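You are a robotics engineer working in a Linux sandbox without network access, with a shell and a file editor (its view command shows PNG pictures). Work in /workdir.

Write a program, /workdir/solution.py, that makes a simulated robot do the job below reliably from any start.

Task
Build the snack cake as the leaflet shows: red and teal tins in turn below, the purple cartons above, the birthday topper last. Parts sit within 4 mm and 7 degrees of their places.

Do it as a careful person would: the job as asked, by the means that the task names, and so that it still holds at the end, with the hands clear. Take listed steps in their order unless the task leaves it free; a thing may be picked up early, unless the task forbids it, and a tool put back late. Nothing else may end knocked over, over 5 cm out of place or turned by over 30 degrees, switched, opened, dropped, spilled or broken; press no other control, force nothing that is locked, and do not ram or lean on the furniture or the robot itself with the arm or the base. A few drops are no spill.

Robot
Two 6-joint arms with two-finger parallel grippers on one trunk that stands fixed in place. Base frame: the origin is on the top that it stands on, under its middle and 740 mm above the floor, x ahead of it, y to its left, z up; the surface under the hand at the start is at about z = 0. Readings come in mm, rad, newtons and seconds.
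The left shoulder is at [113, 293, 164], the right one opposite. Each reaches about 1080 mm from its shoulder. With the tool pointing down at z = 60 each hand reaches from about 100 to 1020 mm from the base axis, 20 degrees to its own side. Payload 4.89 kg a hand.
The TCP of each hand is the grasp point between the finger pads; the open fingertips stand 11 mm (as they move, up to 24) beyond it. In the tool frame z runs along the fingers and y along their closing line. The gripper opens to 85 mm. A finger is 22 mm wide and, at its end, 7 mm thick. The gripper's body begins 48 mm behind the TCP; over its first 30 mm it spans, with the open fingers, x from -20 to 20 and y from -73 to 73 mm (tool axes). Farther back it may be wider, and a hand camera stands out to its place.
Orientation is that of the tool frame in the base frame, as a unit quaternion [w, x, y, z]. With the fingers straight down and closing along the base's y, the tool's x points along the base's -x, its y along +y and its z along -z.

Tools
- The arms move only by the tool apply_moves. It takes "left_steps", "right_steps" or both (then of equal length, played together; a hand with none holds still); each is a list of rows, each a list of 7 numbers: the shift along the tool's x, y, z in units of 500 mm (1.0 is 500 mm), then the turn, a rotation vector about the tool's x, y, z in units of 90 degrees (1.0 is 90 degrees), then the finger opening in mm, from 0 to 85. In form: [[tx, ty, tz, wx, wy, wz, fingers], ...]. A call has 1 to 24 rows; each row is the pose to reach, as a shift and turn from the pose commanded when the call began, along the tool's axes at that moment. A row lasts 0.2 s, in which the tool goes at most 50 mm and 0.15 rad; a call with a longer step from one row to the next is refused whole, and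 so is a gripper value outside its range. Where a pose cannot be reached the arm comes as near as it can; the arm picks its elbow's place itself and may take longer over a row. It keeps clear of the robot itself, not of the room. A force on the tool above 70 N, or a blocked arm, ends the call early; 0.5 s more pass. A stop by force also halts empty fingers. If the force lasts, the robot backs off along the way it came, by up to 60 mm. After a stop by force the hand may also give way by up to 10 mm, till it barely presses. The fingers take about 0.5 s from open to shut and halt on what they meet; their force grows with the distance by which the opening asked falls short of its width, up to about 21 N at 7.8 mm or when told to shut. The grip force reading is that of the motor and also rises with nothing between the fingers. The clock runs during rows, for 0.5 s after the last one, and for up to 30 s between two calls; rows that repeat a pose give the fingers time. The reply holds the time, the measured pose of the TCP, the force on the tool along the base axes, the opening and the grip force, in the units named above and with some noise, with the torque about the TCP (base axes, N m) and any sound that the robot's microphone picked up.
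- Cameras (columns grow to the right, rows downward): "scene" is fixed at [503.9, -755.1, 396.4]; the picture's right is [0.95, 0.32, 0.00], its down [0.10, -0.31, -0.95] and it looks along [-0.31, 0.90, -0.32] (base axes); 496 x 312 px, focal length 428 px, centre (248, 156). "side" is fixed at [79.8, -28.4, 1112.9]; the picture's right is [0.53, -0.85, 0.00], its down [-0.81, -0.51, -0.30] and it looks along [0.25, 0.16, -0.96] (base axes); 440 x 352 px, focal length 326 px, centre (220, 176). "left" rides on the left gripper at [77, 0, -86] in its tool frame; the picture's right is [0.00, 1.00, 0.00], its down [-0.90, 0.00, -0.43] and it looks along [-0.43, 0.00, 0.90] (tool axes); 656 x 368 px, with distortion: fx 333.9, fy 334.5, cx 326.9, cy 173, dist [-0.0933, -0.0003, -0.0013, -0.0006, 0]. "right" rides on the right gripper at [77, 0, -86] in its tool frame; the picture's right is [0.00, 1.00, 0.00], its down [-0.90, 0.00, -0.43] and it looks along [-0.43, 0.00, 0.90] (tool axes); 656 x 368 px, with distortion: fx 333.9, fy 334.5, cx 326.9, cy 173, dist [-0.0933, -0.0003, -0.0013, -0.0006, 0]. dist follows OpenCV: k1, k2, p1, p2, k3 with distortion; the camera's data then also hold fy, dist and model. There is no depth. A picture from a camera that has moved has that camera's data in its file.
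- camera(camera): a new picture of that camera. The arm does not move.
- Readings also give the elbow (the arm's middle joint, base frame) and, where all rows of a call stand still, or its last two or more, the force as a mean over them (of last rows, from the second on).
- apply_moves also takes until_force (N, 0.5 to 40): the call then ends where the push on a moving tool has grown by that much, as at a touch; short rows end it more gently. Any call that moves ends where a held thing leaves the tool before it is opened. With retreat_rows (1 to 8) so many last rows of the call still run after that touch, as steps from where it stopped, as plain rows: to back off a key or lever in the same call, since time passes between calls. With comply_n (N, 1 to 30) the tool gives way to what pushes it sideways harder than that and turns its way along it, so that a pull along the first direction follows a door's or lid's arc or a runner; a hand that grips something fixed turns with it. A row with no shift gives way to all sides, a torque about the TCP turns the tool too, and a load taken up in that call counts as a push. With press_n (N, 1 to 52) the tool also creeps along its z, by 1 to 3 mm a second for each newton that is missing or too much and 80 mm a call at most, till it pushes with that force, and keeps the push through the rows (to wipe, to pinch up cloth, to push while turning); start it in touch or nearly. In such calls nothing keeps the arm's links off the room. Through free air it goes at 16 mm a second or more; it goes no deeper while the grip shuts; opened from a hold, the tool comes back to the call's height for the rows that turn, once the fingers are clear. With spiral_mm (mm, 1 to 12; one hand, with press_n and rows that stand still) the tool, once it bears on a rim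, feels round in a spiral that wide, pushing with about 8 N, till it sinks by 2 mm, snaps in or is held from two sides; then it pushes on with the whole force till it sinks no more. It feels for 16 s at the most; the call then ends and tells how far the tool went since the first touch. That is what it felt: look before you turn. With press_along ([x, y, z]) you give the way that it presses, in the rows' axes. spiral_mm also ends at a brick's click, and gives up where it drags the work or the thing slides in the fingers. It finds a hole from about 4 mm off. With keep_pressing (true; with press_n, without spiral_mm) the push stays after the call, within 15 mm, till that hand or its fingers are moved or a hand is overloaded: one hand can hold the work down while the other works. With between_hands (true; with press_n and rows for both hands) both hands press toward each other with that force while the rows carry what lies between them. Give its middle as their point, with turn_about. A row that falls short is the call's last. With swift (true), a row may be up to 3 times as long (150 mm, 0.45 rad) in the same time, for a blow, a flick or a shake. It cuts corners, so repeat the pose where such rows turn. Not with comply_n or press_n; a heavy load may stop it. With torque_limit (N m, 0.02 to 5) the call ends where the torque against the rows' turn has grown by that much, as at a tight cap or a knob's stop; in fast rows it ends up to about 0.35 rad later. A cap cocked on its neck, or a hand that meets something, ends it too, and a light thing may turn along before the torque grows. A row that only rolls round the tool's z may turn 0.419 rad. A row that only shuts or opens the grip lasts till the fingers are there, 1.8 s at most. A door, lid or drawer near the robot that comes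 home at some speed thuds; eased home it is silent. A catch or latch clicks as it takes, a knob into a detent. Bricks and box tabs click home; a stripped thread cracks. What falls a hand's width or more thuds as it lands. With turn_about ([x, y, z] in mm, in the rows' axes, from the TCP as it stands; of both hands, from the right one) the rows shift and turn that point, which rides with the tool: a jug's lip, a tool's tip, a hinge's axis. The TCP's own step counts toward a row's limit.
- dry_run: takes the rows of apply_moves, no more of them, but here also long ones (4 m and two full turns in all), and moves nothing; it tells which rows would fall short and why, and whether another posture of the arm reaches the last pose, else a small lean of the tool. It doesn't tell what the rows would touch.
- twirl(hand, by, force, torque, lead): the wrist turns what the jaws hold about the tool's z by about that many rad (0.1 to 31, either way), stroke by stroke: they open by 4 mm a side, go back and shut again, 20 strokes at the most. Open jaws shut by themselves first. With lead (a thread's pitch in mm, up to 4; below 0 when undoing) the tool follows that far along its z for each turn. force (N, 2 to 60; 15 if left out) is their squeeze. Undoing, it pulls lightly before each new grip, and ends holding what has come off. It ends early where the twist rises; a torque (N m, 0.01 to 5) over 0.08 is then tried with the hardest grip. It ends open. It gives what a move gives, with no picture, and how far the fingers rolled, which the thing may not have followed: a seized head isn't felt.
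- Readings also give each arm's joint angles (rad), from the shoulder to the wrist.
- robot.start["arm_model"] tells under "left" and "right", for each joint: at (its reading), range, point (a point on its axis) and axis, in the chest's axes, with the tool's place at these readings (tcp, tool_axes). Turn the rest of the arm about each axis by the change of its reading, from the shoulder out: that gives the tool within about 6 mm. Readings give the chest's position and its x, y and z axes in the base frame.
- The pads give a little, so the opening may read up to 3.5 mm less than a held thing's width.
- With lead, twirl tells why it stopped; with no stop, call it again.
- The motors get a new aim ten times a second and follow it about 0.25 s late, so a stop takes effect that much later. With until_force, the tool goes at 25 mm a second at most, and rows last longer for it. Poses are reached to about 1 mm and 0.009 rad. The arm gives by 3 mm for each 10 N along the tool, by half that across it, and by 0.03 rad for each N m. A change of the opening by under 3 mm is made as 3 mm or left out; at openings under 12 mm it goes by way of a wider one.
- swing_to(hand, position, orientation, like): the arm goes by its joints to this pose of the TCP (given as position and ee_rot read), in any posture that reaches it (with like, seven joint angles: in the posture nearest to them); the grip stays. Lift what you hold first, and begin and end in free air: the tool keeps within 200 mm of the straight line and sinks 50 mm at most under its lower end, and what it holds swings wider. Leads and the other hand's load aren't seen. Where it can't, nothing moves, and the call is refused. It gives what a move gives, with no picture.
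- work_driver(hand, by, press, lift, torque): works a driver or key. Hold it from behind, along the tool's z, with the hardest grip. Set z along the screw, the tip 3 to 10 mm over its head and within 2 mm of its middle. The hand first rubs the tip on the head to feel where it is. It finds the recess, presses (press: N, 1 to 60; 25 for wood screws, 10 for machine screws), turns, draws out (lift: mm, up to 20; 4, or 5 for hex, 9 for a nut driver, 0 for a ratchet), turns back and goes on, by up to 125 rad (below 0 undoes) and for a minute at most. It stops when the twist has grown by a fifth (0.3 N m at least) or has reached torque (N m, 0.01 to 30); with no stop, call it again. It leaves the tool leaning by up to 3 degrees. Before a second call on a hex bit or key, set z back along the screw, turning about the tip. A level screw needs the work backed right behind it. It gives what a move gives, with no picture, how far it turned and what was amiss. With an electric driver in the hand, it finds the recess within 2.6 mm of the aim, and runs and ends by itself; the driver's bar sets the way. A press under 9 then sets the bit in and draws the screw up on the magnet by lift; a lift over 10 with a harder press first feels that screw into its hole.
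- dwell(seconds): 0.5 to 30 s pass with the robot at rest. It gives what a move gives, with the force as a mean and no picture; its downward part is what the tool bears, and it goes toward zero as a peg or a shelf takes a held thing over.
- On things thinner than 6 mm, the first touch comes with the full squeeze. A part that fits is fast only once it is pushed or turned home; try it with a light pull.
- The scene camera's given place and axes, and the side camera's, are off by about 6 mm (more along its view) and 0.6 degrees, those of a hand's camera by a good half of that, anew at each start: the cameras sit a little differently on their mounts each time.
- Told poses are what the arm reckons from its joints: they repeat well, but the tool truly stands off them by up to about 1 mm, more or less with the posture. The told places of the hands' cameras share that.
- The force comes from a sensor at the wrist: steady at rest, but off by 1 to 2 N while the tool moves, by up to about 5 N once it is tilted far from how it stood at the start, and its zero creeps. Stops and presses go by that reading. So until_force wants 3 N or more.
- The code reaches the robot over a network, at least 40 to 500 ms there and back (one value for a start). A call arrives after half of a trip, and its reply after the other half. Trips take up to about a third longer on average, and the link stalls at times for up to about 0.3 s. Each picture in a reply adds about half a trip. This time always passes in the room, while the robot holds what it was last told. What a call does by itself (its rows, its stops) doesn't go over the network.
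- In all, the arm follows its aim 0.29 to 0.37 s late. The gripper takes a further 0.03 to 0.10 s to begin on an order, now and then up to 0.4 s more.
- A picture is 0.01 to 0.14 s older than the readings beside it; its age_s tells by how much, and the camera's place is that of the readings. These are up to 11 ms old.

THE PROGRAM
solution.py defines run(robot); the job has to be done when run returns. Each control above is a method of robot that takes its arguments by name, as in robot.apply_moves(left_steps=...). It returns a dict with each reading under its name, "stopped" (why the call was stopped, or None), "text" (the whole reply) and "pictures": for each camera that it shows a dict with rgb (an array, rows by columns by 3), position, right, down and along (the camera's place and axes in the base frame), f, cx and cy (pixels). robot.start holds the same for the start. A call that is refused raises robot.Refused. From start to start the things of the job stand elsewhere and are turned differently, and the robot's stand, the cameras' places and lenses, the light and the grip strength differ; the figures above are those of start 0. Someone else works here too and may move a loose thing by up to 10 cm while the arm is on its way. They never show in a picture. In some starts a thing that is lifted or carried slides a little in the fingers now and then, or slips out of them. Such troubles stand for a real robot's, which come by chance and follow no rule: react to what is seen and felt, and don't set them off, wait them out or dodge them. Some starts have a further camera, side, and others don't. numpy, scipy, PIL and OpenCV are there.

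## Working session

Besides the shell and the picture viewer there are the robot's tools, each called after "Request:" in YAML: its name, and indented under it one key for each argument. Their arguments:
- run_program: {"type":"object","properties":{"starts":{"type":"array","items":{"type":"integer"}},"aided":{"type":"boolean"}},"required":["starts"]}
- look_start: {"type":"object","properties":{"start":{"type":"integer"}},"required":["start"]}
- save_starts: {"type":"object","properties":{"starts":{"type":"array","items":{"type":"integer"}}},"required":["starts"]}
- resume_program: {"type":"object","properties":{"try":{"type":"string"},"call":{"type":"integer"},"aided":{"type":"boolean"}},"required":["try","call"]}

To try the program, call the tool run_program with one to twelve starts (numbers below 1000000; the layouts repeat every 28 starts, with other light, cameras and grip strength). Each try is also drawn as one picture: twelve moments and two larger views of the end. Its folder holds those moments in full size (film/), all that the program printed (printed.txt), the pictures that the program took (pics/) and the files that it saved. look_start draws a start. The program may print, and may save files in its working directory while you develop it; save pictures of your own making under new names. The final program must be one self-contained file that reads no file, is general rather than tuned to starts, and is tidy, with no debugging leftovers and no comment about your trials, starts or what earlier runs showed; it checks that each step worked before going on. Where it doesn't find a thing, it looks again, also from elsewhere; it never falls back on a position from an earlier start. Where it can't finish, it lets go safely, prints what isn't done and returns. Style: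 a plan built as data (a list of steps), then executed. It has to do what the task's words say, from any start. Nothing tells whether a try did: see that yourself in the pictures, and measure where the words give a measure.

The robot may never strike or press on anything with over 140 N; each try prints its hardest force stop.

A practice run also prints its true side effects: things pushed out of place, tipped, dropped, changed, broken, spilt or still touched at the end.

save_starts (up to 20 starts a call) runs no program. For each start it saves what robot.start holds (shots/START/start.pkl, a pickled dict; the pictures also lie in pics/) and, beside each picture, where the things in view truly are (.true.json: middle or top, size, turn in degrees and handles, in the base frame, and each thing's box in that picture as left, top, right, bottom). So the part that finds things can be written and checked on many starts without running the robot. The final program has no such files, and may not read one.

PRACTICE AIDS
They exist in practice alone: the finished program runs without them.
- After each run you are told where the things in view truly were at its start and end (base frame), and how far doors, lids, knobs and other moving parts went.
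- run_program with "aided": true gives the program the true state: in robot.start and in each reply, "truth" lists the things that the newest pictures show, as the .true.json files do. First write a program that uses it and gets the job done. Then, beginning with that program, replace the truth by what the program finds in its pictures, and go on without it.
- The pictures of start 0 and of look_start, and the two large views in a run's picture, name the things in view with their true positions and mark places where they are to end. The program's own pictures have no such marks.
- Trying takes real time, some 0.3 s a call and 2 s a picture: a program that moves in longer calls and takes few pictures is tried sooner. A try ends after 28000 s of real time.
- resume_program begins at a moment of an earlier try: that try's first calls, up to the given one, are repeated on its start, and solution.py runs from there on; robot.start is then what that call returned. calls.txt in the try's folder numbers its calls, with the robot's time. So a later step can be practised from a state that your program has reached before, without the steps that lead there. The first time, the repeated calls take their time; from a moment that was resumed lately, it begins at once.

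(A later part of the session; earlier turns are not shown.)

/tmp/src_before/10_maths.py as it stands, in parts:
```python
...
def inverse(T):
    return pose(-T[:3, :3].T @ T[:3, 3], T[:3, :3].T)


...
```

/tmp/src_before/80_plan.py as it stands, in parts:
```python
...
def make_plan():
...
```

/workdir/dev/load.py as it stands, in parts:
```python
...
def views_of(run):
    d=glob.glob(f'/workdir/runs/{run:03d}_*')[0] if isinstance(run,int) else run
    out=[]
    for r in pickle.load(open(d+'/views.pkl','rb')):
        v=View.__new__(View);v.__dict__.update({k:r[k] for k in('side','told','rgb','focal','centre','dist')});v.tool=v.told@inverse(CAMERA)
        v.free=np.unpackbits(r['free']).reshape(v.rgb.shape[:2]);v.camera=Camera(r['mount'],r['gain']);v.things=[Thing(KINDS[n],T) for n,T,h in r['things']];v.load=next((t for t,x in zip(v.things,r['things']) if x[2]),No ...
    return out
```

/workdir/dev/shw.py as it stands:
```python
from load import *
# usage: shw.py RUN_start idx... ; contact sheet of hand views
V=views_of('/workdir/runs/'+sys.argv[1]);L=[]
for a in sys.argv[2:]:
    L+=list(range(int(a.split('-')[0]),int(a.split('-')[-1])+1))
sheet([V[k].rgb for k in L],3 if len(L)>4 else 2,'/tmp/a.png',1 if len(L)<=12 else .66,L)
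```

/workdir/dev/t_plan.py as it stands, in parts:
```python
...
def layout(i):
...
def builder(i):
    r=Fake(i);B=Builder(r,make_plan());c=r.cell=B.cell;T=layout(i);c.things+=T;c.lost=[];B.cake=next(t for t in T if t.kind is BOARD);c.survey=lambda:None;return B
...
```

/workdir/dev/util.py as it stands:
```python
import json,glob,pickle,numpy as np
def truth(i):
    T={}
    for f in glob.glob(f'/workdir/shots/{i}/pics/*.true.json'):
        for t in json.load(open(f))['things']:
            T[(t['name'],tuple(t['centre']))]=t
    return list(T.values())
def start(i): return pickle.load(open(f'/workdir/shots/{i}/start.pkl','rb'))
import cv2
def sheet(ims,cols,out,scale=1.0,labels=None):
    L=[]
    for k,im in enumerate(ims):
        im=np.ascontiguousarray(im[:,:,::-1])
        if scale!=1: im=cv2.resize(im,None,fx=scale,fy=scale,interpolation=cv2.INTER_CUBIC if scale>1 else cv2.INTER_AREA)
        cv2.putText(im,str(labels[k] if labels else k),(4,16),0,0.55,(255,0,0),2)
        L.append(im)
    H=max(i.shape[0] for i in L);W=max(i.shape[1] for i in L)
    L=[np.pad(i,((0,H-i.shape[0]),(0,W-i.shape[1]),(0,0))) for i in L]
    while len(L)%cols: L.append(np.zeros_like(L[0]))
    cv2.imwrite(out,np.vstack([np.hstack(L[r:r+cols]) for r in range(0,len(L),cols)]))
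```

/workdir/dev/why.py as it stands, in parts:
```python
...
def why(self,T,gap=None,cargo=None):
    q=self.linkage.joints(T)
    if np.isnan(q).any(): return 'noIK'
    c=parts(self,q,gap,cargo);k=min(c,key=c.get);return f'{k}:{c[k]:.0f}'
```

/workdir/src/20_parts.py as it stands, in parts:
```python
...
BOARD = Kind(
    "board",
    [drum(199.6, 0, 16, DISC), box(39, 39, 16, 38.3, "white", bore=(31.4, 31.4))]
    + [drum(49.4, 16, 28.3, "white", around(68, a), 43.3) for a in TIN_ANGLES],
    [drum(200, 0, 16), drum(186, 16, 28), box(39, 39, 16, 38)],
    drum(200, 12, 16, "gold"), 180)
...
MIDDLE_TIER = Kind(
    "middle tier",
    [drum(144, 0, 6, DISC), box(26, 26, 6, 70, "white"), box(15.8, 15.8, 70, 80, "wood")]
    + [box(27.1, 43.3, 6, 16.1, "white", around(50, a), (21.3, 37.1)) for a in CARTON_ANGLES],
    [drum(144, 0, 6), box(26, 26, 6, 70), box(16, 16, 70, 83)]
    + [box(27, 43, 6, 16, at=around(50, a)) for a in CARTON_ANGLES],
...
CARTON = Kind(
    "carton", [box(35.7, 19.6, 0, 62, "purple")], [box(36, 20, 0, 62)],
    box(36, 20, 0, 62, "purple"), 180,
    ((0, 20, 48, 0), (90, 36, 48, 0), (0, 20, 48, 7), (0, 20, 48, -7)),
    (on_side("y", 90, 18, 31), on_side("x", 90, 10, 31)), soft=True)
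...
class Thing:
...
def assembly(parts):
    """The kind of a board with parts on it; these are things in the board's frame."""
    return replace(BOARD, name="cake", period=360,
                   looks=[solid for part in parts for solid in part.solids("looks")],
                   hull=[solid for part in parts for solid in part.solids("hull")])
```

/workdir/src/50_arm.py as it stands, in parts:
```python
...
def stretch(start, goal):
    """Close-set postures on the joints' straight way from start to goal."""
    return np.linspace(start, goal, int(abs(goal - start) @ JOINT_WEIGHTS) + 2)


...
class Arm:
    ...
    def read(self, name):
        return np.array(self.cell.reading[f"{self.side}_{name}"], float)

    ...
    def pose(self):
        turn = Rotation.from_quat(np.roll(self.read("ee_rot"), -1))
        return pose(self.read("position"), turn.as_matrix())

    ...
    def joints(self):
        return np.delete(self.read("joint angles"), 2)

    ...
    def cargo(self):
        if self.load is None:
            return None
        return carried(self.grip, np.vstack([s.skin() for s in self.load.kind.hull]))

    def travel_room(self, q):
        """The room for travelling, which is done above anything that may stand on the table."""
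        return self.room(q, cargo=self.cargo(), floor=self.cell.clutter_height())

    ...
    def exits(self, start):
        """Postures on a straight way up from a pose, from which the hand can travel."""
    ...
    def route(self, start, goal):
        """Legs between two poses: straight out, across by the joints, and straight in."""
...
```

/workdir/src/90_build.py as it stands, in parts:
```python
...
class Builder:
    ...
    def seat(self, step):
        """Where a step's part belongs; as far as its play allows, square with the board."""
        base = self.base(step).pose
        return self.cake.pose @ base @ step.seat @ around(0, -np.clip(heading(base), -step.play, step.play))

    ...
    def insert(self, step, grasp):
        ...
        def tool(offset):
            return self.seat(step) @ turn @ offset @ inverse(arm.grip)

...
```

View /tmp/a.png

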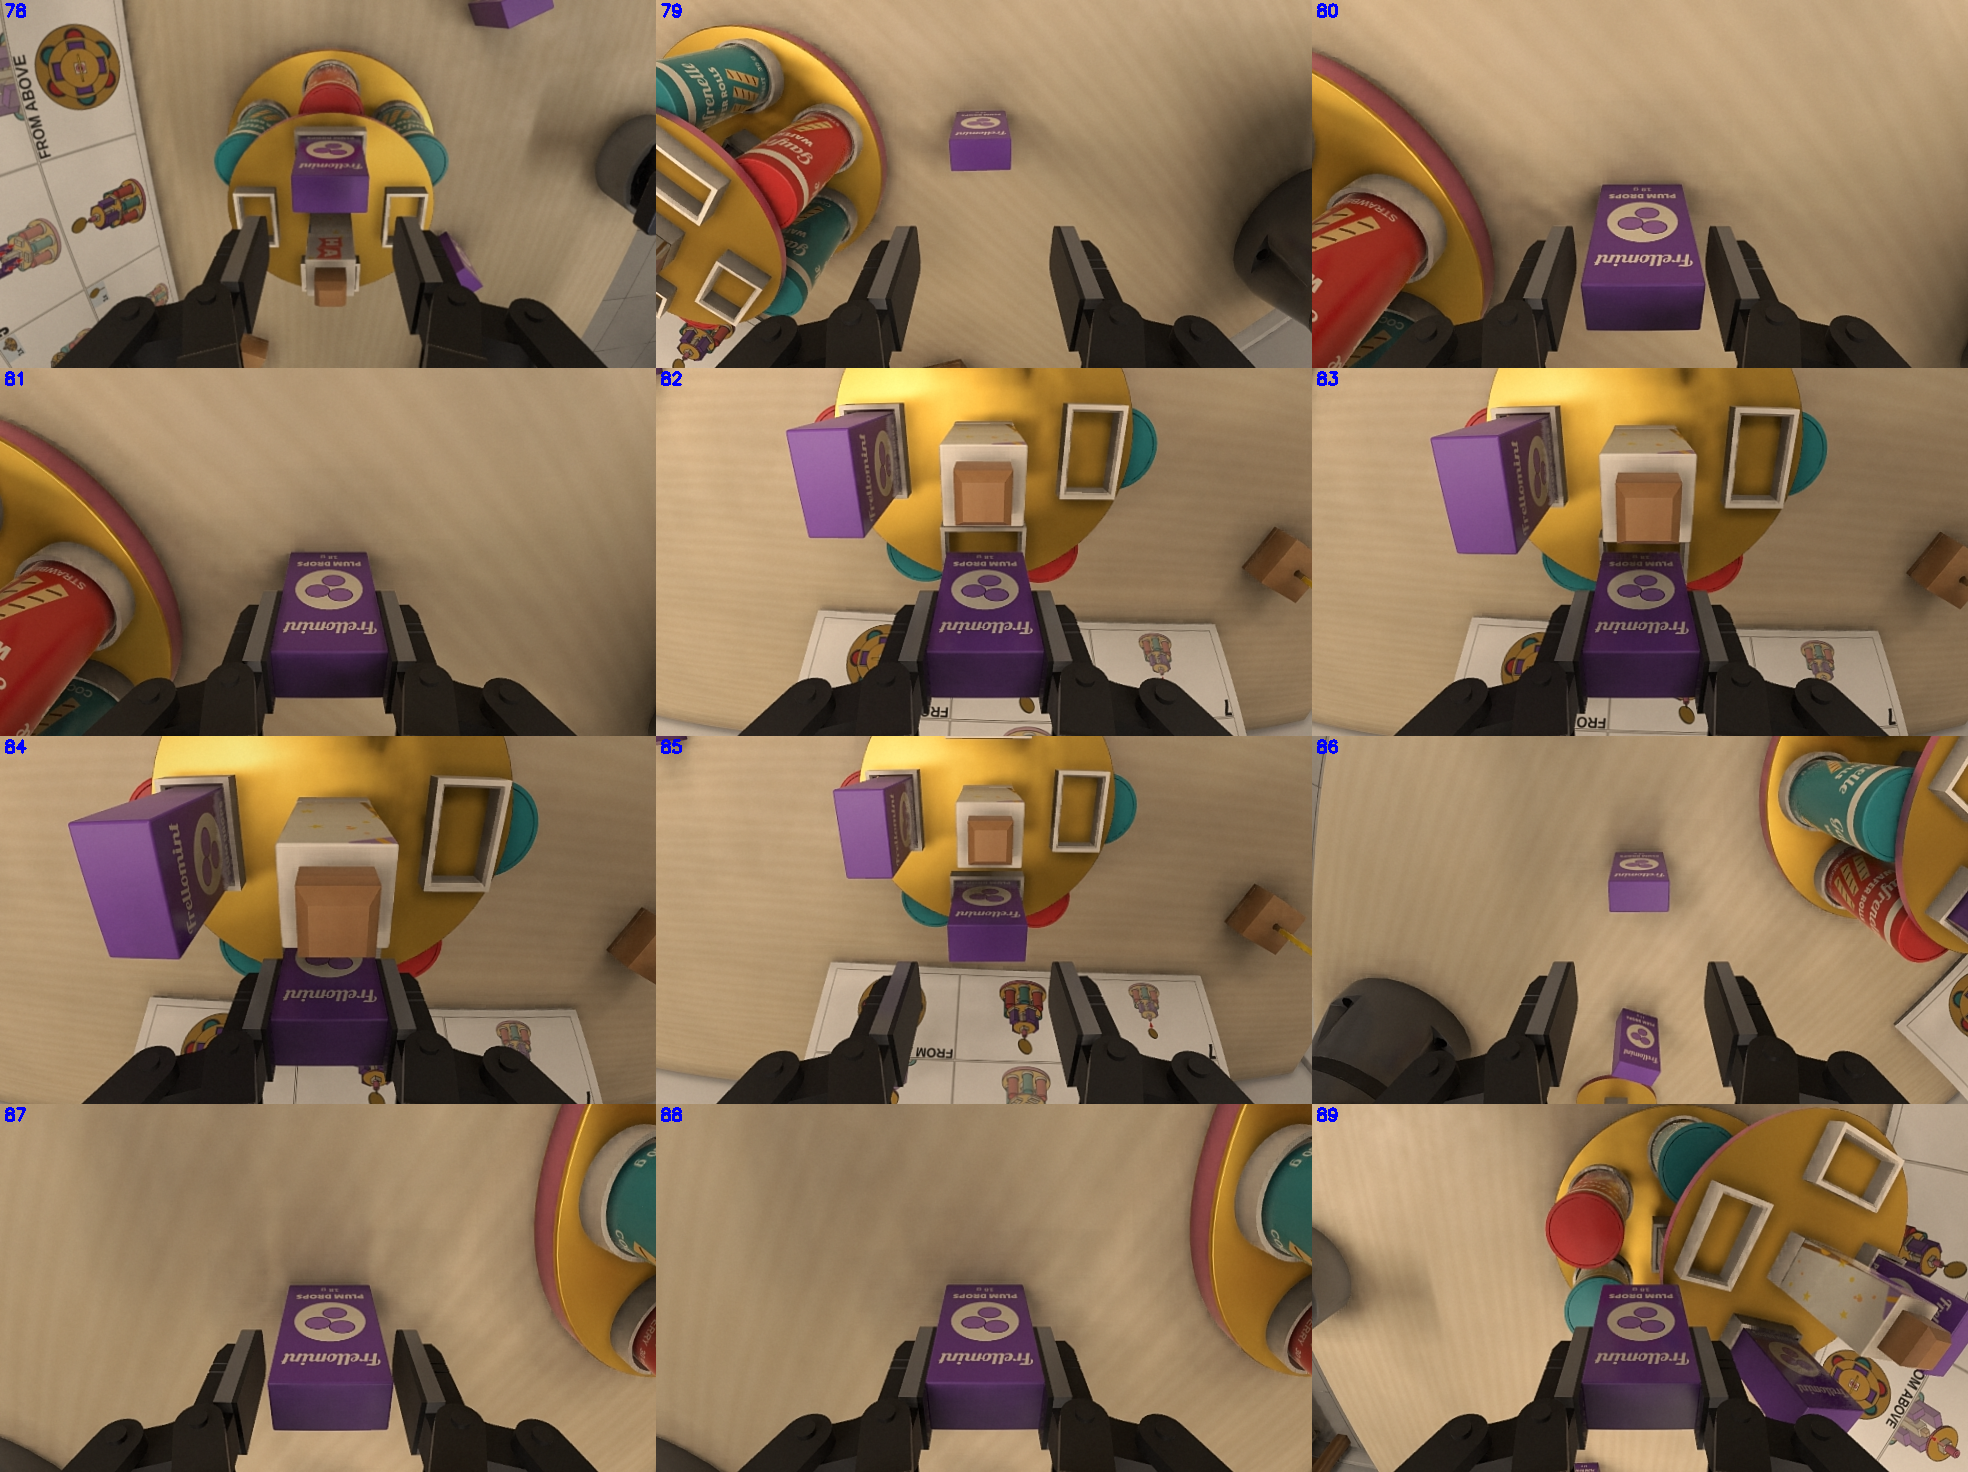

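```bash
cd /workdir && awk '$2>485 && $2<560' runs/044_start2/calls.txt | tr '\n' ';'; ls runs/044_start2/film; cd dev; cat > /tmp/r.py <<'E'
from t_plan import *
V=views_of('/workdir/runs/044_start2')
B=builder(2);c=B.cell;L,R=c.arms
for k in (77,78,85,86,87,88,89):
    v=V[k];a=L if v.side=='left' else R
    print(k,v.side,v.tool[:3,3],np.degrees(a.linkage.joints(v.tool)[0]))
print([(t.kind.name,t.pose[:3,3].round().tolist()) for t in V[88].things])
E
PYTHONPATH=. python /tmp/r.py
```

```text
254 485.7 s apply_moves;255 485.8 s camera;256 491.3 s apply_moves;257 491.6 s dry_run;258 492.7 s apply_moves;259 497.2 s apply_moves;260 497.3 s camera;261 498.7 s apply_moves;262 503.4 s apply_moves;263 503.5 s camera;264 504.9 s apply_moves;265 506.2 s apply_moves;266 506.3 s camera;267 512.4 s apply_moves;268 512.5 s camera;269 517.2 s apply_moves;270 517.3 s camera;271 529.5 s apply_moves;272 529.6 s camera;273 538.7 s apply_moves;274 538.8 s camera;275 541.5 s apply_moves;276 541.6 s camera;277 555.8 s apply_moves;00_0s.png
01_42s.png
02_105s.png
03_139s.png
04_196s.png
05_272s.png
06_384s.png
07_539s.png
08_762s.png
09_898s.png
10_1049s.png
11_1168s.pngTraceback (most recent call last):
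  File "/tmp/r.py", line 1, in <module>
    from t_plan import *
  File "/workdir/dev/t_plan.py", line 1, in <module>
    from load import *
  File "/workdir/dev/load.py", line 2, in <module>
    for _f in sorted(glob.glob('/workdir/src/[0-9]*.py')): exec(compile(open(_f).read(),_f,'exec'))
                                                           ~~~~^^^^^^^^^^^^^^^^^^^^^^^^^^^^^^^^^^^^
  File "/workdir/src/00_head.py", line 8, in <module>
    import cv2
ModuleNotFoundError: No module named 'cv2'
```

```bash
cd /workdir/dev; echo "PP=$PYTHONPATH"; cp /tmp/r.py r.py; python r.py
```

```text
77 right [336.34 -47.85 164.81] [ 36.53  -0.59 118.36 118.02  89.89 -53.67]
78 right [335.75 -48.14 224.52] [ 36.55  -4.14 112.26 108.37  89.89 -53.64]
85 left [383.16  -2.95 223.02] [ 38.31   5.82 102.3  108.16  90.56  39.07]
86 left [ 199.84 -139.02  162.97] [ 62.54  14.7  101.02 115.62  90.05  -0.06]
87 left [ 199.46 -140.96   52.81] [ 62.66  23.39 108.02 131.34  90.04   0.06]
88 left [ 199.39 -141.07   53.13] [ 62.68  23.36 108.   131.31  90.06   0.08]
89 left [334.34  46.7  192.84] [ 36.96  -2.2  115.28 112.94  90.13 -52.08]
[('mast foot', [0.0, 0.0, 0.0]), ('leaflet', [528.0, 48.0, 0.0]), ('board', [335.0, -1.0, -0.0]), ('top tier', [306.0, -402.0, 0.0]), ('topper', [455.0, 299.0, 5.0]), ('holder', [455.0, 299.0, 0.0]), ('carton', [269.0, -274.0, -0.0]), ('carton', [199.0, -140.0, 0.0])]
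```

```bash
cd /workdir/dev; cat > r.py <<'E'
from t_plan import *
V=views_of('/workdir/runs/044_start2')
B=builder(2);c=B.cell;L,R=c.arms
def setarm(a,T):
    q=a.linkage.joints(T)[0];r=c.robot
    r.r={**r.r,a.side+'_position':T[:3,3],a.side+'_ee_rot':np.roll(Rotation.from_matrix(T[:3,:3]).as_quat(),1),a.side+'_joint angles':np.insert(q,2,0)};c.reading=r.r;a.aim=T
c.things=V[88].things;cake=c.things[2];P=make_plan();M=P[0].seat@P[7].seat
parts_=[Thing(BOARD,pose())]+[Thing(s.kind,s.seat) for s in P[:7]]+[Thing(MIDDLE_TIER,M)]+[Thing(CARTON,M@P[k].seat) for k in (8,9)]
cake.kind=assembly(parts_);print([ (cake.pose@p.pose)[:3,3] for p in parts_[-2:]])
setarm(L,V[88].tool);setarm(R,R.linkage.layout(np.array([[-1.2,-.55,2.05,1.5,np.pi/2,0]]))[0][0])
L.load=c.things[-1];L.grip=inverse(V[88].tool)@L.load.pose;L.span=34.4
legs=L.route(L.aim,V[89].tool)
for leg in legs:
    print('leg',len(leg))
    for T in leg[::2]: print(T[:3,3],why(L,T,None,L.cargo()),L.travel_room(L.linkage.joints(T)))
E
python r.py
```

```text
[array([335.16, -51.29, 111.3 ]), array([385.01,  -1.15, 111.3 ])]Traceback (most recent call last):
  File "/workdir/dev/r.py", line 12, in <module>
    legs=L.route(L.aim,V[89].tool)
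  File "/workdir/src/50_arm.py", line 197, in route
    path = self.detour(starts[::3], goals[::3])
  File "/workdir/src/50_arm.py", line 158, in detour
    raise Trouble(f"the {self.side} arm has no free way")
load.Trouble: the left arm has no free way
```

View /workdir/runs/044_start2/film/07_539s.png

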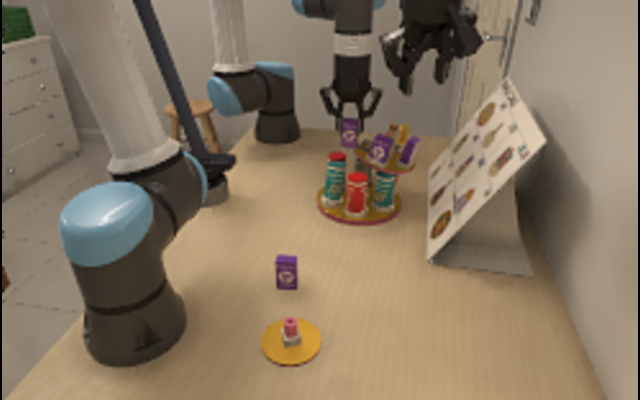

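```bash
cd /workdir/dev; python - <<'E'
s=open('r.py').read()
s=s[:s.index('legs=L.route')]+'''
for T in (L.aim,V[89].tool):
    q=L.exits(T);print(len(q),L.linkage.layout(q)[0][:,2,3].round(),why(L,T,None,L.cargo()))
a,b=L.exits(L.aim)[0],L.exits(V[89].tool)[0]
for q in stretch(a,b)[::2]:
    T=L.linkage.layout(q)[0][0];print(T[:3,3],why(L,T,None,L.cargo()),L.travel_room(q[None]))
print([(k,V[k].side) for k in range(84,100)])
'''
open('r.py','w').write(s)
E
python r.py; ls ../runs/044_start2/pics | sed -n 175,185p; cat ../runs/044_start2/pics/$(ls ../runs/044_start2/pics | grep json | sed -n 100p) | head -c 600
```

```text
[array([335.16, -51.29, 111.3 ]), array([385.01,  -1.15, 111.3 ])]
1 [53.] other-3:-11
19 [193. 203. 213. 223. 233. 243. 253. 263. 273. 283. 293. 303. 313. 323. 333. 343. 353. 363. 373.] room-1:17
[ 199.39 -141.07   53.13] other-3:-11 [-11.06]
[ 206.56 -136.02   58.92] other-3:-9 [-8.98]
[ 213.56 -130.81   64.65] other-3:-5 [-5.3]
[ 220.4  -125.46   70.32] other-3:-0 [-0.29]
[ 227.08 -119.97   75.93] other-3:6 [-79.05]
[ 233.59 -114.34   81.47] other-3:12 [-73.51]
[ 239.93 -108.58   86.94] other-3:19 [-68.03]
[ 246.09 -102.7    92.35] cake-4:14 [-62.63]
[252.08 -96.7   97.68] cake-4:6 [-57.29]
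[257.89 -90.58 102.96] cake-4:-2 [-52.02]
[263.51 -84.36 108.16] cake-4:-5 [-46.82]
[268.96 -78.03 113.29] cake-4:-8 [-41.69]
[274.21 -71.61 118.35] cake-4:-13 [-36.63]
[279.28 -65.1  123.34] cake-4:-12 [-31.65]
[284.17 -58.5  128.25] cake-4:-16 [-26.73]
[288.86 -51.83 133.1 ] cake-4:-15 [-21.89]
[293.36 -45.08 137.87] cake-4:-17 [-17.33]
[297.67 -38.26 142.56] cake-4:-15 [-14.98]
[301.79 -31.38 147.18] cake-4:-10 [-10.38]
[305.72 -24.44 151.72] cake-4:-9 [-9.36]
[309.45 -17.46 156.19] cake-4:-11 [-10.51]
[312.98 -10.43 160.58] cake-4:-11 [-11.49]
[316.33  -3.36 164.89] cake-4:-12 [-11.78]
[319.48   3.74 169.12] cake-4:-10 [-9.99]
[322.44  10.86 173.28] cake-4:-9 [-8.89]
[325.2   18.01 177.35] cake-4:-3 [-3.27]
[327.77  25.17 181.35] cake-4:4 [3.6]
[330.15  32.35 185.26] cake-4:10 [10.49]
[332.34  39.52 189.09] cake-4:15 [14.8]
[334.34  46.7  192.84] room-1:17 [18.52]
[(84, 'left'), (85, 'left'), (86, 'left'), (87, 'left'), (88, 'left'), (89, 'left'), (90, 'right'), (91, 'right'), (92, 'right'), (93, 'right'), (94, 'right'), (95, 'right'), (96, 'right'), (97, 'right'), (98, 'right'), (99, 'right')]
286_left.json
286_left.png
290_left.json
290_left.png
293_left.json
293_left.png
298_left.json
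298_left.png
301_left.json
301_left.png
305_left.json
{"position": [268.9, -245.7, 444.8], "right": [-0.3166, 0.9109, 0.2644], "down": [0.8229, 0.1252, 0.5542], "along": [0.4717, 0.3931, -0.7893], "f": 333.9, "cx": 326.9, "cy": 173.0, "fy": 334.5, "dist": [-0.0933, -0.0003, -0.0013, -0.0006, 0], "model": "radial", "age_s": 0.034}
```

```bash
cd /workdir; head -40 runs/044_start9/log.txt | cut -c1-130; echo; grep -A22 -m1 "== carton True right.*" runs/044_start12/log.txt | tail -1 >/dev/null; sed -n '/#91/,/#95/p' runs/044_start12/log.txt | cut -c1-130 | head -40; tail -22 runs/044_start18/log.txt | cut -c1-150; cd dev; python shw.py 044_start9 0-8
```

```text
strength [21.2, 24.0] #0 #1 #2 #3 #4 #5 #6
TROUBLE there is no place to look from
strength [23.7, 20.7] #7
find leaflet 0.50 None None
find board 1.58 [263.32 439.07  -0.02] 0.00
find middle tier 1.56 [432.23 242.49  -0.02] 0.00
find top tier 1.00 None None
find red tin 1.17 [423.2  530.13  -0.05] 0.00
find teal tin 1.00 None None
find red tin 1.00 None None
find topper 1.00 None None
find carton 1.29 [83.68  6.33 -0.02] 0.00
find carton 1.00 None None
find pillar 1.00 None None #8
find leaflet 0.50 None None
find top tier 1.00 None None
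find teal tin 1.00 None None
find red tin 1.00 None None
find topper 1.00 None None
find carton 1.25 [147.21 242.86  18.  ] 90.00
find carton 1.00 None None
find pillar 1.00 None None #9 #10
find leaflet 0.50 None None
find top tier 1.00 None None
find teal tin 1.00 None None
find red tin 1.00 None None
find topper 1.00 None None
find carton 1.00 None None
find pillar 1.00 None None #11
TROUBLE there is no place to look from
strength [24.3, 22.6] #12
gone carton [147.21 242.86  18.  ]
find leaflet 0.50 None None
find top tier 1.00 None None
find teal tin 1.13 [278.05 666.98   0.11] 0.00
find red tin 1.00 None None
find teal tin 1.00 None None
find topper 1.00 None None
find carton 1.00 None None
find pillar 1.00 None None #13

  in [-0.0 -0.9 -0.4 0.1 -0.1 0.1] [ 0.3 -0.1  0.5] #91
  placed 0.80/90 [0.9 -0.6 -0.0 0.3 0.0 0.5]
== carton True right 3.02 0.00 512.40 #92
  see carton 0.26/99 [1.4 -6.5 0.0 0.0 0.0 -5.0] #93
  see carton 0.29/168 [0.9 -3.6 -0.0 0.0 0.0 4.5]
  touch 1.00 34.70 0.0
  touch 1.25 34.70 0.1
  touch 1.50 34.70 0.0
  touch 1.75 34.70 0.0
  touch 2.00 34.00 0.0
  touch 2.25 34.00 0.2
  touch 2.50 34.00 0.0
  touch 2.75 32.60 0.0
  touch 3.00 32.60 0.0
  touch 3.25 32.60 0.1
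  gap 40.10 0.0
TROUBLE the fingers did not close on it
== carton True right 3.02 0.00 555.90 #94
  see carton 0.41/107 [-6.7 5.9 -0.0 0.0 0.0 -26.9] #95
== top tier True left 6.02 0.00 588.70 #107
  see top tier 0.97/207 [0.5 1.1 -0.2 0.0 0.0 0.2] #108
  see top tier 0.88/335 [0.1 0.4 0.0 0.0 0.0 0.1]
  gap 26.10 24.6 #109
  see top tier 0.86/239 [-0.0 -0.1 -0.0 0.0 0.0 -0.0]
  gripped [465.51 -67.98  -0.27] 17.62
  load 0.76 [0.0 0.0 0.0 0.0 0.0 0.0] 25.0 #110
  cake 0.84/608 [-0.3 -0.4 -0.3 0.0 0.0 -0.0]
  base 0.87/190 [-0.1 0.1 0.3 -0.0 0.0 -0.1]
  load 0.74 [0.0 0.0 0.0 0.0 0.0 0.0] 24.6 #111
  cake 0.82/631 [0.2 0.1 -0.2 0.0 0.0 0.0]
  base 0.83/198 [-0.0 0.0 0.1 -0.0 0.0 -0.0]
  load 0.78 [0.0 0.0 0.0 0.0 0.0 0.0] 24.3 #112
  in [0.3 1.4 -1.1 -0.4 -0.0 0.1] [-0.5 -1.5  3.1] #113
  placed 0.94/239 [0.4 0.2 -0.3 -0.0 0.4 0.0]
TROUBLE no arm can bring the topper to its place
TROUBLE no arm can bring the topper to its place
TROUBLE no arm can bring the topper to its place
TROUBLE no arm can bring the topper to its place
TROUBLE no arm can bring the topper to its place
TROUBLE no arm can bring the topper to its place
END ['topper'] 626.10
```

View /tmp/a.png

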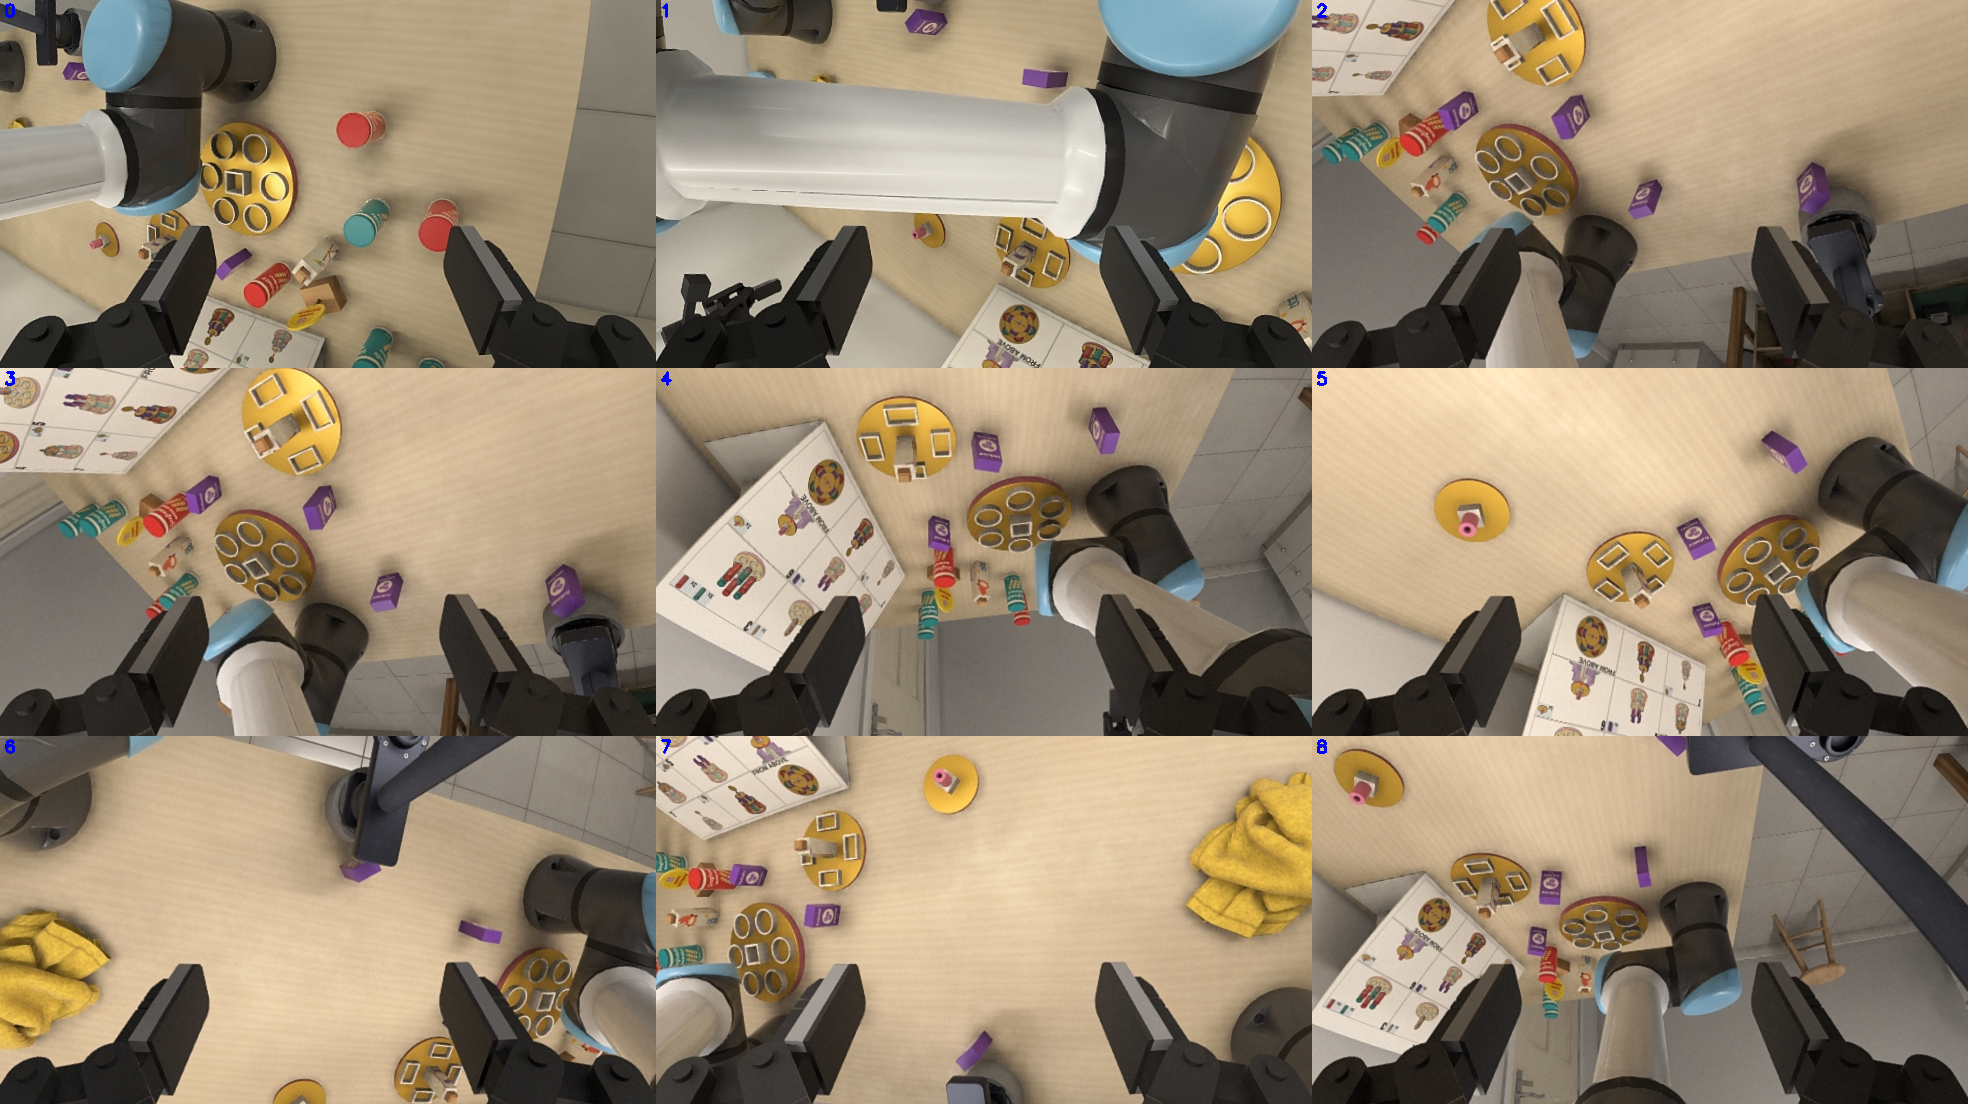

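```bash
cd /workdir; sed -n '/== teal/,/did not stay/p' runs/044_start15/log.txt | cut -c1-110 | head -62; cd dev; python shw.py 044_start15 25-33 35 38 42
```

```text
== teal tin True left 2.13 0.00 138.30 #23
  see teal tin 0.80/212 [-0.3 -3.5 -0.2 0.0 0.0 -0.0] #24
  see teal tin 0.79/347 [-0.2 0.1 0.3 0.0 0.0 0.0]
  touch 1.00 41.70 2.8
  gap 40.00 8.2 #25
  see teal tin 0.68/228 [0.4 0.6 -0.0 0.0 0.0 0.0]
  gripped [599.18 264.28   0.04] 0.02
  load 0.95 [0.0 0.0 0.0 0.0 0.0 0.0] 8.4 #26
  cake 0.93/1113 [0.5 0.7 -0.2 0.0 0.0 -0.4]
  load 0.94 [0.0 0.0 0.0 0.0 0.0 0.0] 8.2 #27
  cake 0.90/1481 [-0.1 0.1 -0.0 0.0 0.0 0.0]
  load 0.96 [1.6 -0.1 -0.0 0.0 1.5 0.0] 8.8 #28
  in [0.1 0.5 0.3 0.5 1.2 0.1] [-1.4 -0.1  4.7] #29
  placed 0.62/187 [1.9 -3.6 -2.6 -2.4 -0.7 0.2]
TROUBLE the teal tin does not sit right
== teal tin True right 3.64 0.00 186.20 #30
  see teal tin 0.68/177 [-0.3 -0.3 -0.1 -0.0 0.0 18.2] #31
  see teal tin 0.65/326 [1.7 1.8 0.8 -0.0 -0.0 26.2]
  touch 1.00 41.70 1.1
  touch 1.08 41.10 1.8
  touch 1.16 41.70 0.6
  touch 1.24 41.70 0.7
  touch 1.32 41.10 2.2
  gap 41.10 2.2 #32
  see teal tin 0.60/210 [0.2 -0.4 0.1 -0.0 -0.0 0.4]
  gripped [442.72 -25.79  14.39] 47.47
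  load 0.92 [0.4 -0.6 1.9 0.5 0.3 -0.1] 0.9 #33
  cake 0.94/1125 [-1.7 -0.9 0.4 0.0 0.0 -0.3]
  load 0.92 [0.0 0.0 0.0 0.0 0.0 0.0] 1.4 #34
  cake 0.84/1579 [0.0 -0.1 -0.2 0.0 0.0 0.0]
  load 0.86 [-3.4 -0.1 -7.7 0.1 1.6 0.3] 1.7 #35
  in [1.0 -1.5 7.5 1.7 1.0 -0.0] [ 0.2 -0.1  1.1]
  load 0.85 [0.0 0.0 0.0 0.0 0.0 0.0] 1.5 #36
  cake 0.93/1181 [-0.3 0.3 0.1 0.0 0.0 -0.0]
  load 0.86 [0.0 0.0 0.0 0.0 0.0 0.0] 1.3 #37
  cake 0.83/1815 [0.3 -0.1 0.1 0.0 0.0 0.0]
  load 0.68 [-1.2 -0.5 -7.7 0.5 4.1 -0.8] 2.3 #38
  in [-0.6 -0.7 7.6 3.2 2.7 0.7] [-0.6 -0.9  1.8]
  load 0.70 [0.0 0.0 0.0 0.0 0.0 0.0] 1.4 #39
  cake 0.91/1302 [-0.1 0.1 -0.1 0.0 0.0 0.0]
  load 0.68 [0.0 0.0 0.0 0.0 0.0 0.0] 1.0 #40
  cake 0.79/1755 [0.0 -0.4 0.1 0.0 0.0 0.0]
  stop 21 stopped in row 10 (right hand): the force on the tool changed by as much as was asked; the
  load 0.49 [-2.5 -0.2 1.0 -0.0 4.8 -0.4] 2.9 #41
  in [1.6 -1.5 2.9 4.1 2.9 0.5] [-0.2 -0.2  0. ] #42
  placed 0.11/219 [-3.2 -1.5 -0.4 0.8 -0.1 -0.0]
TROUBLE the teal tin did not stay in its place #43
== teal tin True left 2.45 0.00 270.20 #44
  see red tin 0.86/58 [-7.1 -1.4 -0.0 0.0 0.0 -0.5]
  see teal tin 0.68/208 [0.5 -0.3 -0.4 0.0 0.0 0.0]
  see topper 0.90/99 [0.4 -0.2 -0.1 0.0 0.0 0.1] #45
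  see red tin 1.00/14 [-0.6 -1.3 -0.0 0.0 0.0 -0.0]
  see teal tin 0.73/340 [-0.0 0.0 0.2 0.0 0.0 -0.0]
  see topper 1.00/48 [1.0 0.2 -0.1 0.0 0.0 0.5]
  touch 1.00 41.70 0.4
  touch 1.25 41.10 1.6
  gap 39.60 8.1 #46
  see teal tin 0.58/229 [0.6 0.5 -0.0 0.0 0.0 0.0]
  gripped [352.86 164.9   -0.02] 0.11
  load 0.98 [0.0 0.0 0.0 0.0 0.0 0.0] 7.8 #47
  cake 0.93/1123 [2.0 0.5 -0.5 0.0 0.0 -0.0]
  load 0.97 [0.0 0.0 0.0 0.0 0.0 0.0] 7.5 #48
```

View /tmp/a.png

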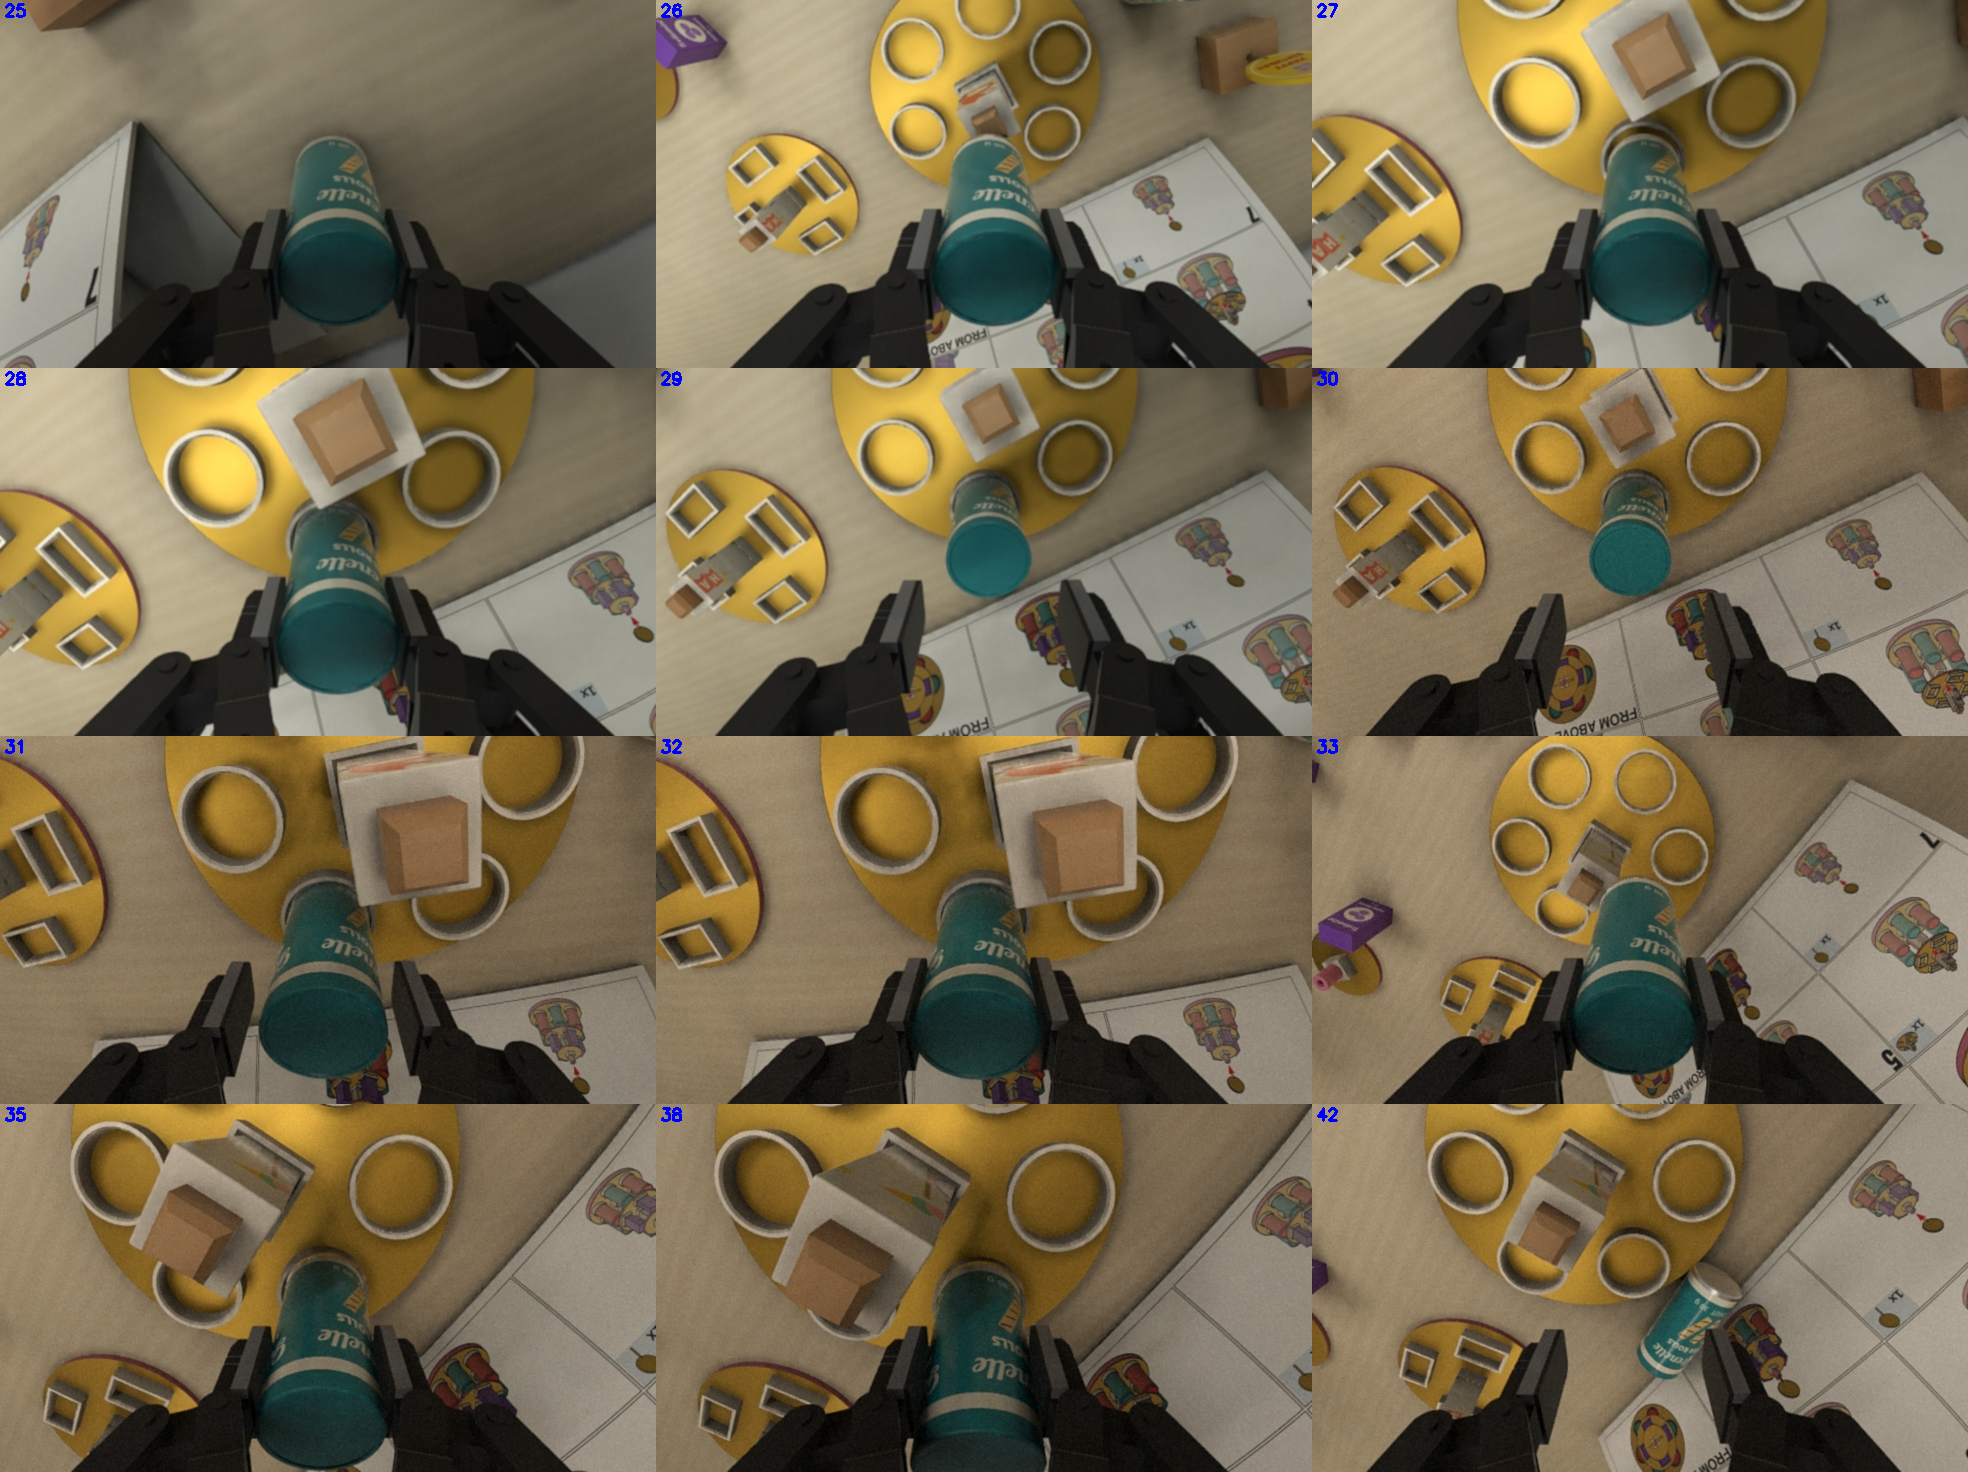

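```bash
cd /workdir; sed -n '/== red tin True left.* 30.00/,/#57/p' runs/044_start8/log.txt | cut -c1-110 | grep -v touch; sed -n '/== red tin True left.* 30.00/,/#95/p' runs/044_start11/log.txt | cut -c1-110| grep -v touch;  sed -n '/== carton True right.* 45.00/,/placed/p' runs/044_start16/log.txt | cut -c1-110| grep -v touch; cd dev; cat > shm.py <<'E'
from load import *
# usage: shm.py RUN:idx-idx ... ; cropped contact sheet across runs
I=[];N=[]
for a in sys.argv[1:]:
    r,s=a.split(':');V=views_of('/workdir/runs/'+r)
    for b in s.split(','):
        for k in range(int(b.split('-')[0]),int(b.split('-')[-1])+1): I.append(V[k].rgb[:,140:520]);N.append(r.split('start')[1]+':'+str(k))
sheet(I,4,'/tmp/a.png',1,N)
E
python shm.py 044_start8:53-56 044_start11:91-94 044_start16:95,97,98,102
```

```text
== red tin True left 11.91 30.00 304.10 #51
  see red tin 0.81/165 [0.1 -0.1 -0.0 0.0 0.0 -0.0]
  see teal tin 0.86/57 [-0.1 0.3 0.0 0.0 0.0 -0.0] #52
  see red tin 0.79/123 [-0.1 -0.5 0.0 0.0 0.0 -0.0]
  see teal tin 0.84/184 [-0.3 -0.8 0.0 0.0 0.0 -0.0]
  gap 41.20 1.9 #53
  see red tin 0.66/74 [-0.2 -0.2 -0.0 0.0 0.0 -0.0]
  gripped [188.56 338.35   0.68] 0.00
  load 0.61 [0.0 0.0 0.0 0.0 0.0 0.0] 2.0 #54
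  cake 0.79/1206 [0.1 0.2 -0.2 0.0 0.0 -0.2]
  load 0.63 [0.0 0.0 0.0 0.0 0.0 0.0] 1.8 #55
  cake 0.62/1423 [0.2 -0.2 0.1 0.0 0.0 0.1]
  load 0.59 [-9.0 0.6 -4.9 -0.2 -6.4 -0.3] 2.3 #56
  in [-4.4 -8.3 -1.3 -5.5 2.7 -0.1] [-0.1 -0.3  3.3]
  load 0.61 [1.3 0.1 0.1 -0.1 0.4 0.1] 2.2 #57
== red tin True left 13.70 30.00 508.40 #89
  see red tin 0.65/158 [-0.3 1.4 -0.2 0.0 0.0 -0.0] #90
  see red tin 1.00/93 [-0.1 0.3 -0.2 0.0 0.0 0.0]
  gap 39.10 4.5 #91
  see red tin 0.76/45 [-0.1 0.5 -0.0 0.0 0.0 0.0]
  gripped [174.85 531.02  -0.73] 0.05
  load 0.70 [0.0 0.0 0.0 0.0 0.0 0.0] 5.0 #92
  cake 0.65/926 [-0.4 -0.1 -1.0 0.0 0.0 0.1]
  load 0.67 [0.0 0.0 0.0 0.0 0.0 0.0] 4.4 #93
  cake 0.69/300 [-0.1 0.0 -1.3 0.0 0.0 0.5]
  load 0.58 [11.3 0.1 1.2 -0.0 7.0 -0.0] 4.8 #94
  in [-10.1 -1.6 4.4 -1.4 6.6 0.2] [ 3.2 -0.7  2.2]
  load 0.72 [-0.7 0.3 0.1 -0.1 -0.5 -0.2] 4.7 #95
== carton True right 17.07 45.00 504.60 #93
  see top tier 1.00/28 [0.8 -1.0 0.0 0.0 0.0 -0.0]
  see carton 0.78/97 [4.5 -2.1 0.0 0.0 0.0 -1.8] #94
  see top tier 0.00/0 [0.0 0.0 0.0 0.0 0.0 0.0]
  see carton 0.72/68 [-0.1 0.4 -0.1 0.0 0.0 0.2]
  gap 35.30 2.4 #95
  see carton 0.43/37 [0.1 -0.1 -0.0 0.0 0.0 -0.2]
  gripped [ 158.88 -285.06   -0.07] 32.03
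  load 0.82 [0.0 0.0 0.0 0.0 0.0 0.0] 2.0 #96
  cake 0.77/720 [-0.1 0.5 -0.8 0.0 0.0 0.0]
  base 0.84/356 [-0.0 -0.3 0.6 -0.0 0.1 -0.3]
  load 0.83 [0.0 0.0 0.0 0.0 0.0 0.0] 1.6 #97
  cake 0.80/771 [-0.1 -0.2 -0.2 0.0 0.0 0.1]
  base 0.85/383 [0.0 -0.2 0.4 -0.0 0.0 -0.1]
  load 0.64 [15.3 0.0 8.2 0.0 16.8 -0.0] 1.7 #98
  in [-0.8 16.5 4.4 16.8 0.6 0.1] [ 2.6  0.5 -0.9]
  load 0.80 [1.5 0.1 3.0 0.0 2.8 0.0] 1.7 #99
  cake 0.73/844 [-0.1 0.1 -0.2 0.0 0.0 0.3]
  base 0.79/427 [0.0 0.1 0.1 0.0 -0.0 -0.0]
  load 0.73 [0.0 0.0 0.0 0.0 0.0 0.0] 1.8 #100
  cake 0.74/882 [0.0 0.1 0.1 0.0 0.0 0.0]
  base 0.83/482 [0.0 0.0 0.1 0.0 -0.0 0.0]
  load 0.75 [15.8 0.2 8.4 0.0 9.1 0.0] 2.4 #101
  in [-0.3 18.3 -1.3 9.1 0.4 -0.1] [0.1 1.1 1.4]
  load 0.70 [0.0 0.0 0.0 0.0 0.0 0.0] 1.8 #102
  cake 0.75/698 [0.2 -0.2 -0.2 0.0 0.0 -0.9]
  base 0.80/416 [0.0 0.1 0.1 -0.1 -0.0 -0.0]
  load 0.69 [0.0 0.0 0.0 0.0 0.0 0.0] 2.1 #103
  cake 0.81/727 [-0.1 -0.1 0.1 0.0 0.0 0.0]
  base 0.82/435 [-0.0 0.1 -0.0 -0.0 0.0 -0.0]
  load 0.63 [0.0 0.0 0.0 0.0 0.0 0.0] 2.2 #104
  in [0.2 0.2 -1.4 -0.0 0.1 -0.1] [0.6 0.6 0.3] #105
  placed 0.45/95 [-3.5 -1.6 0.5 0.7 -1.5 5.6]
```

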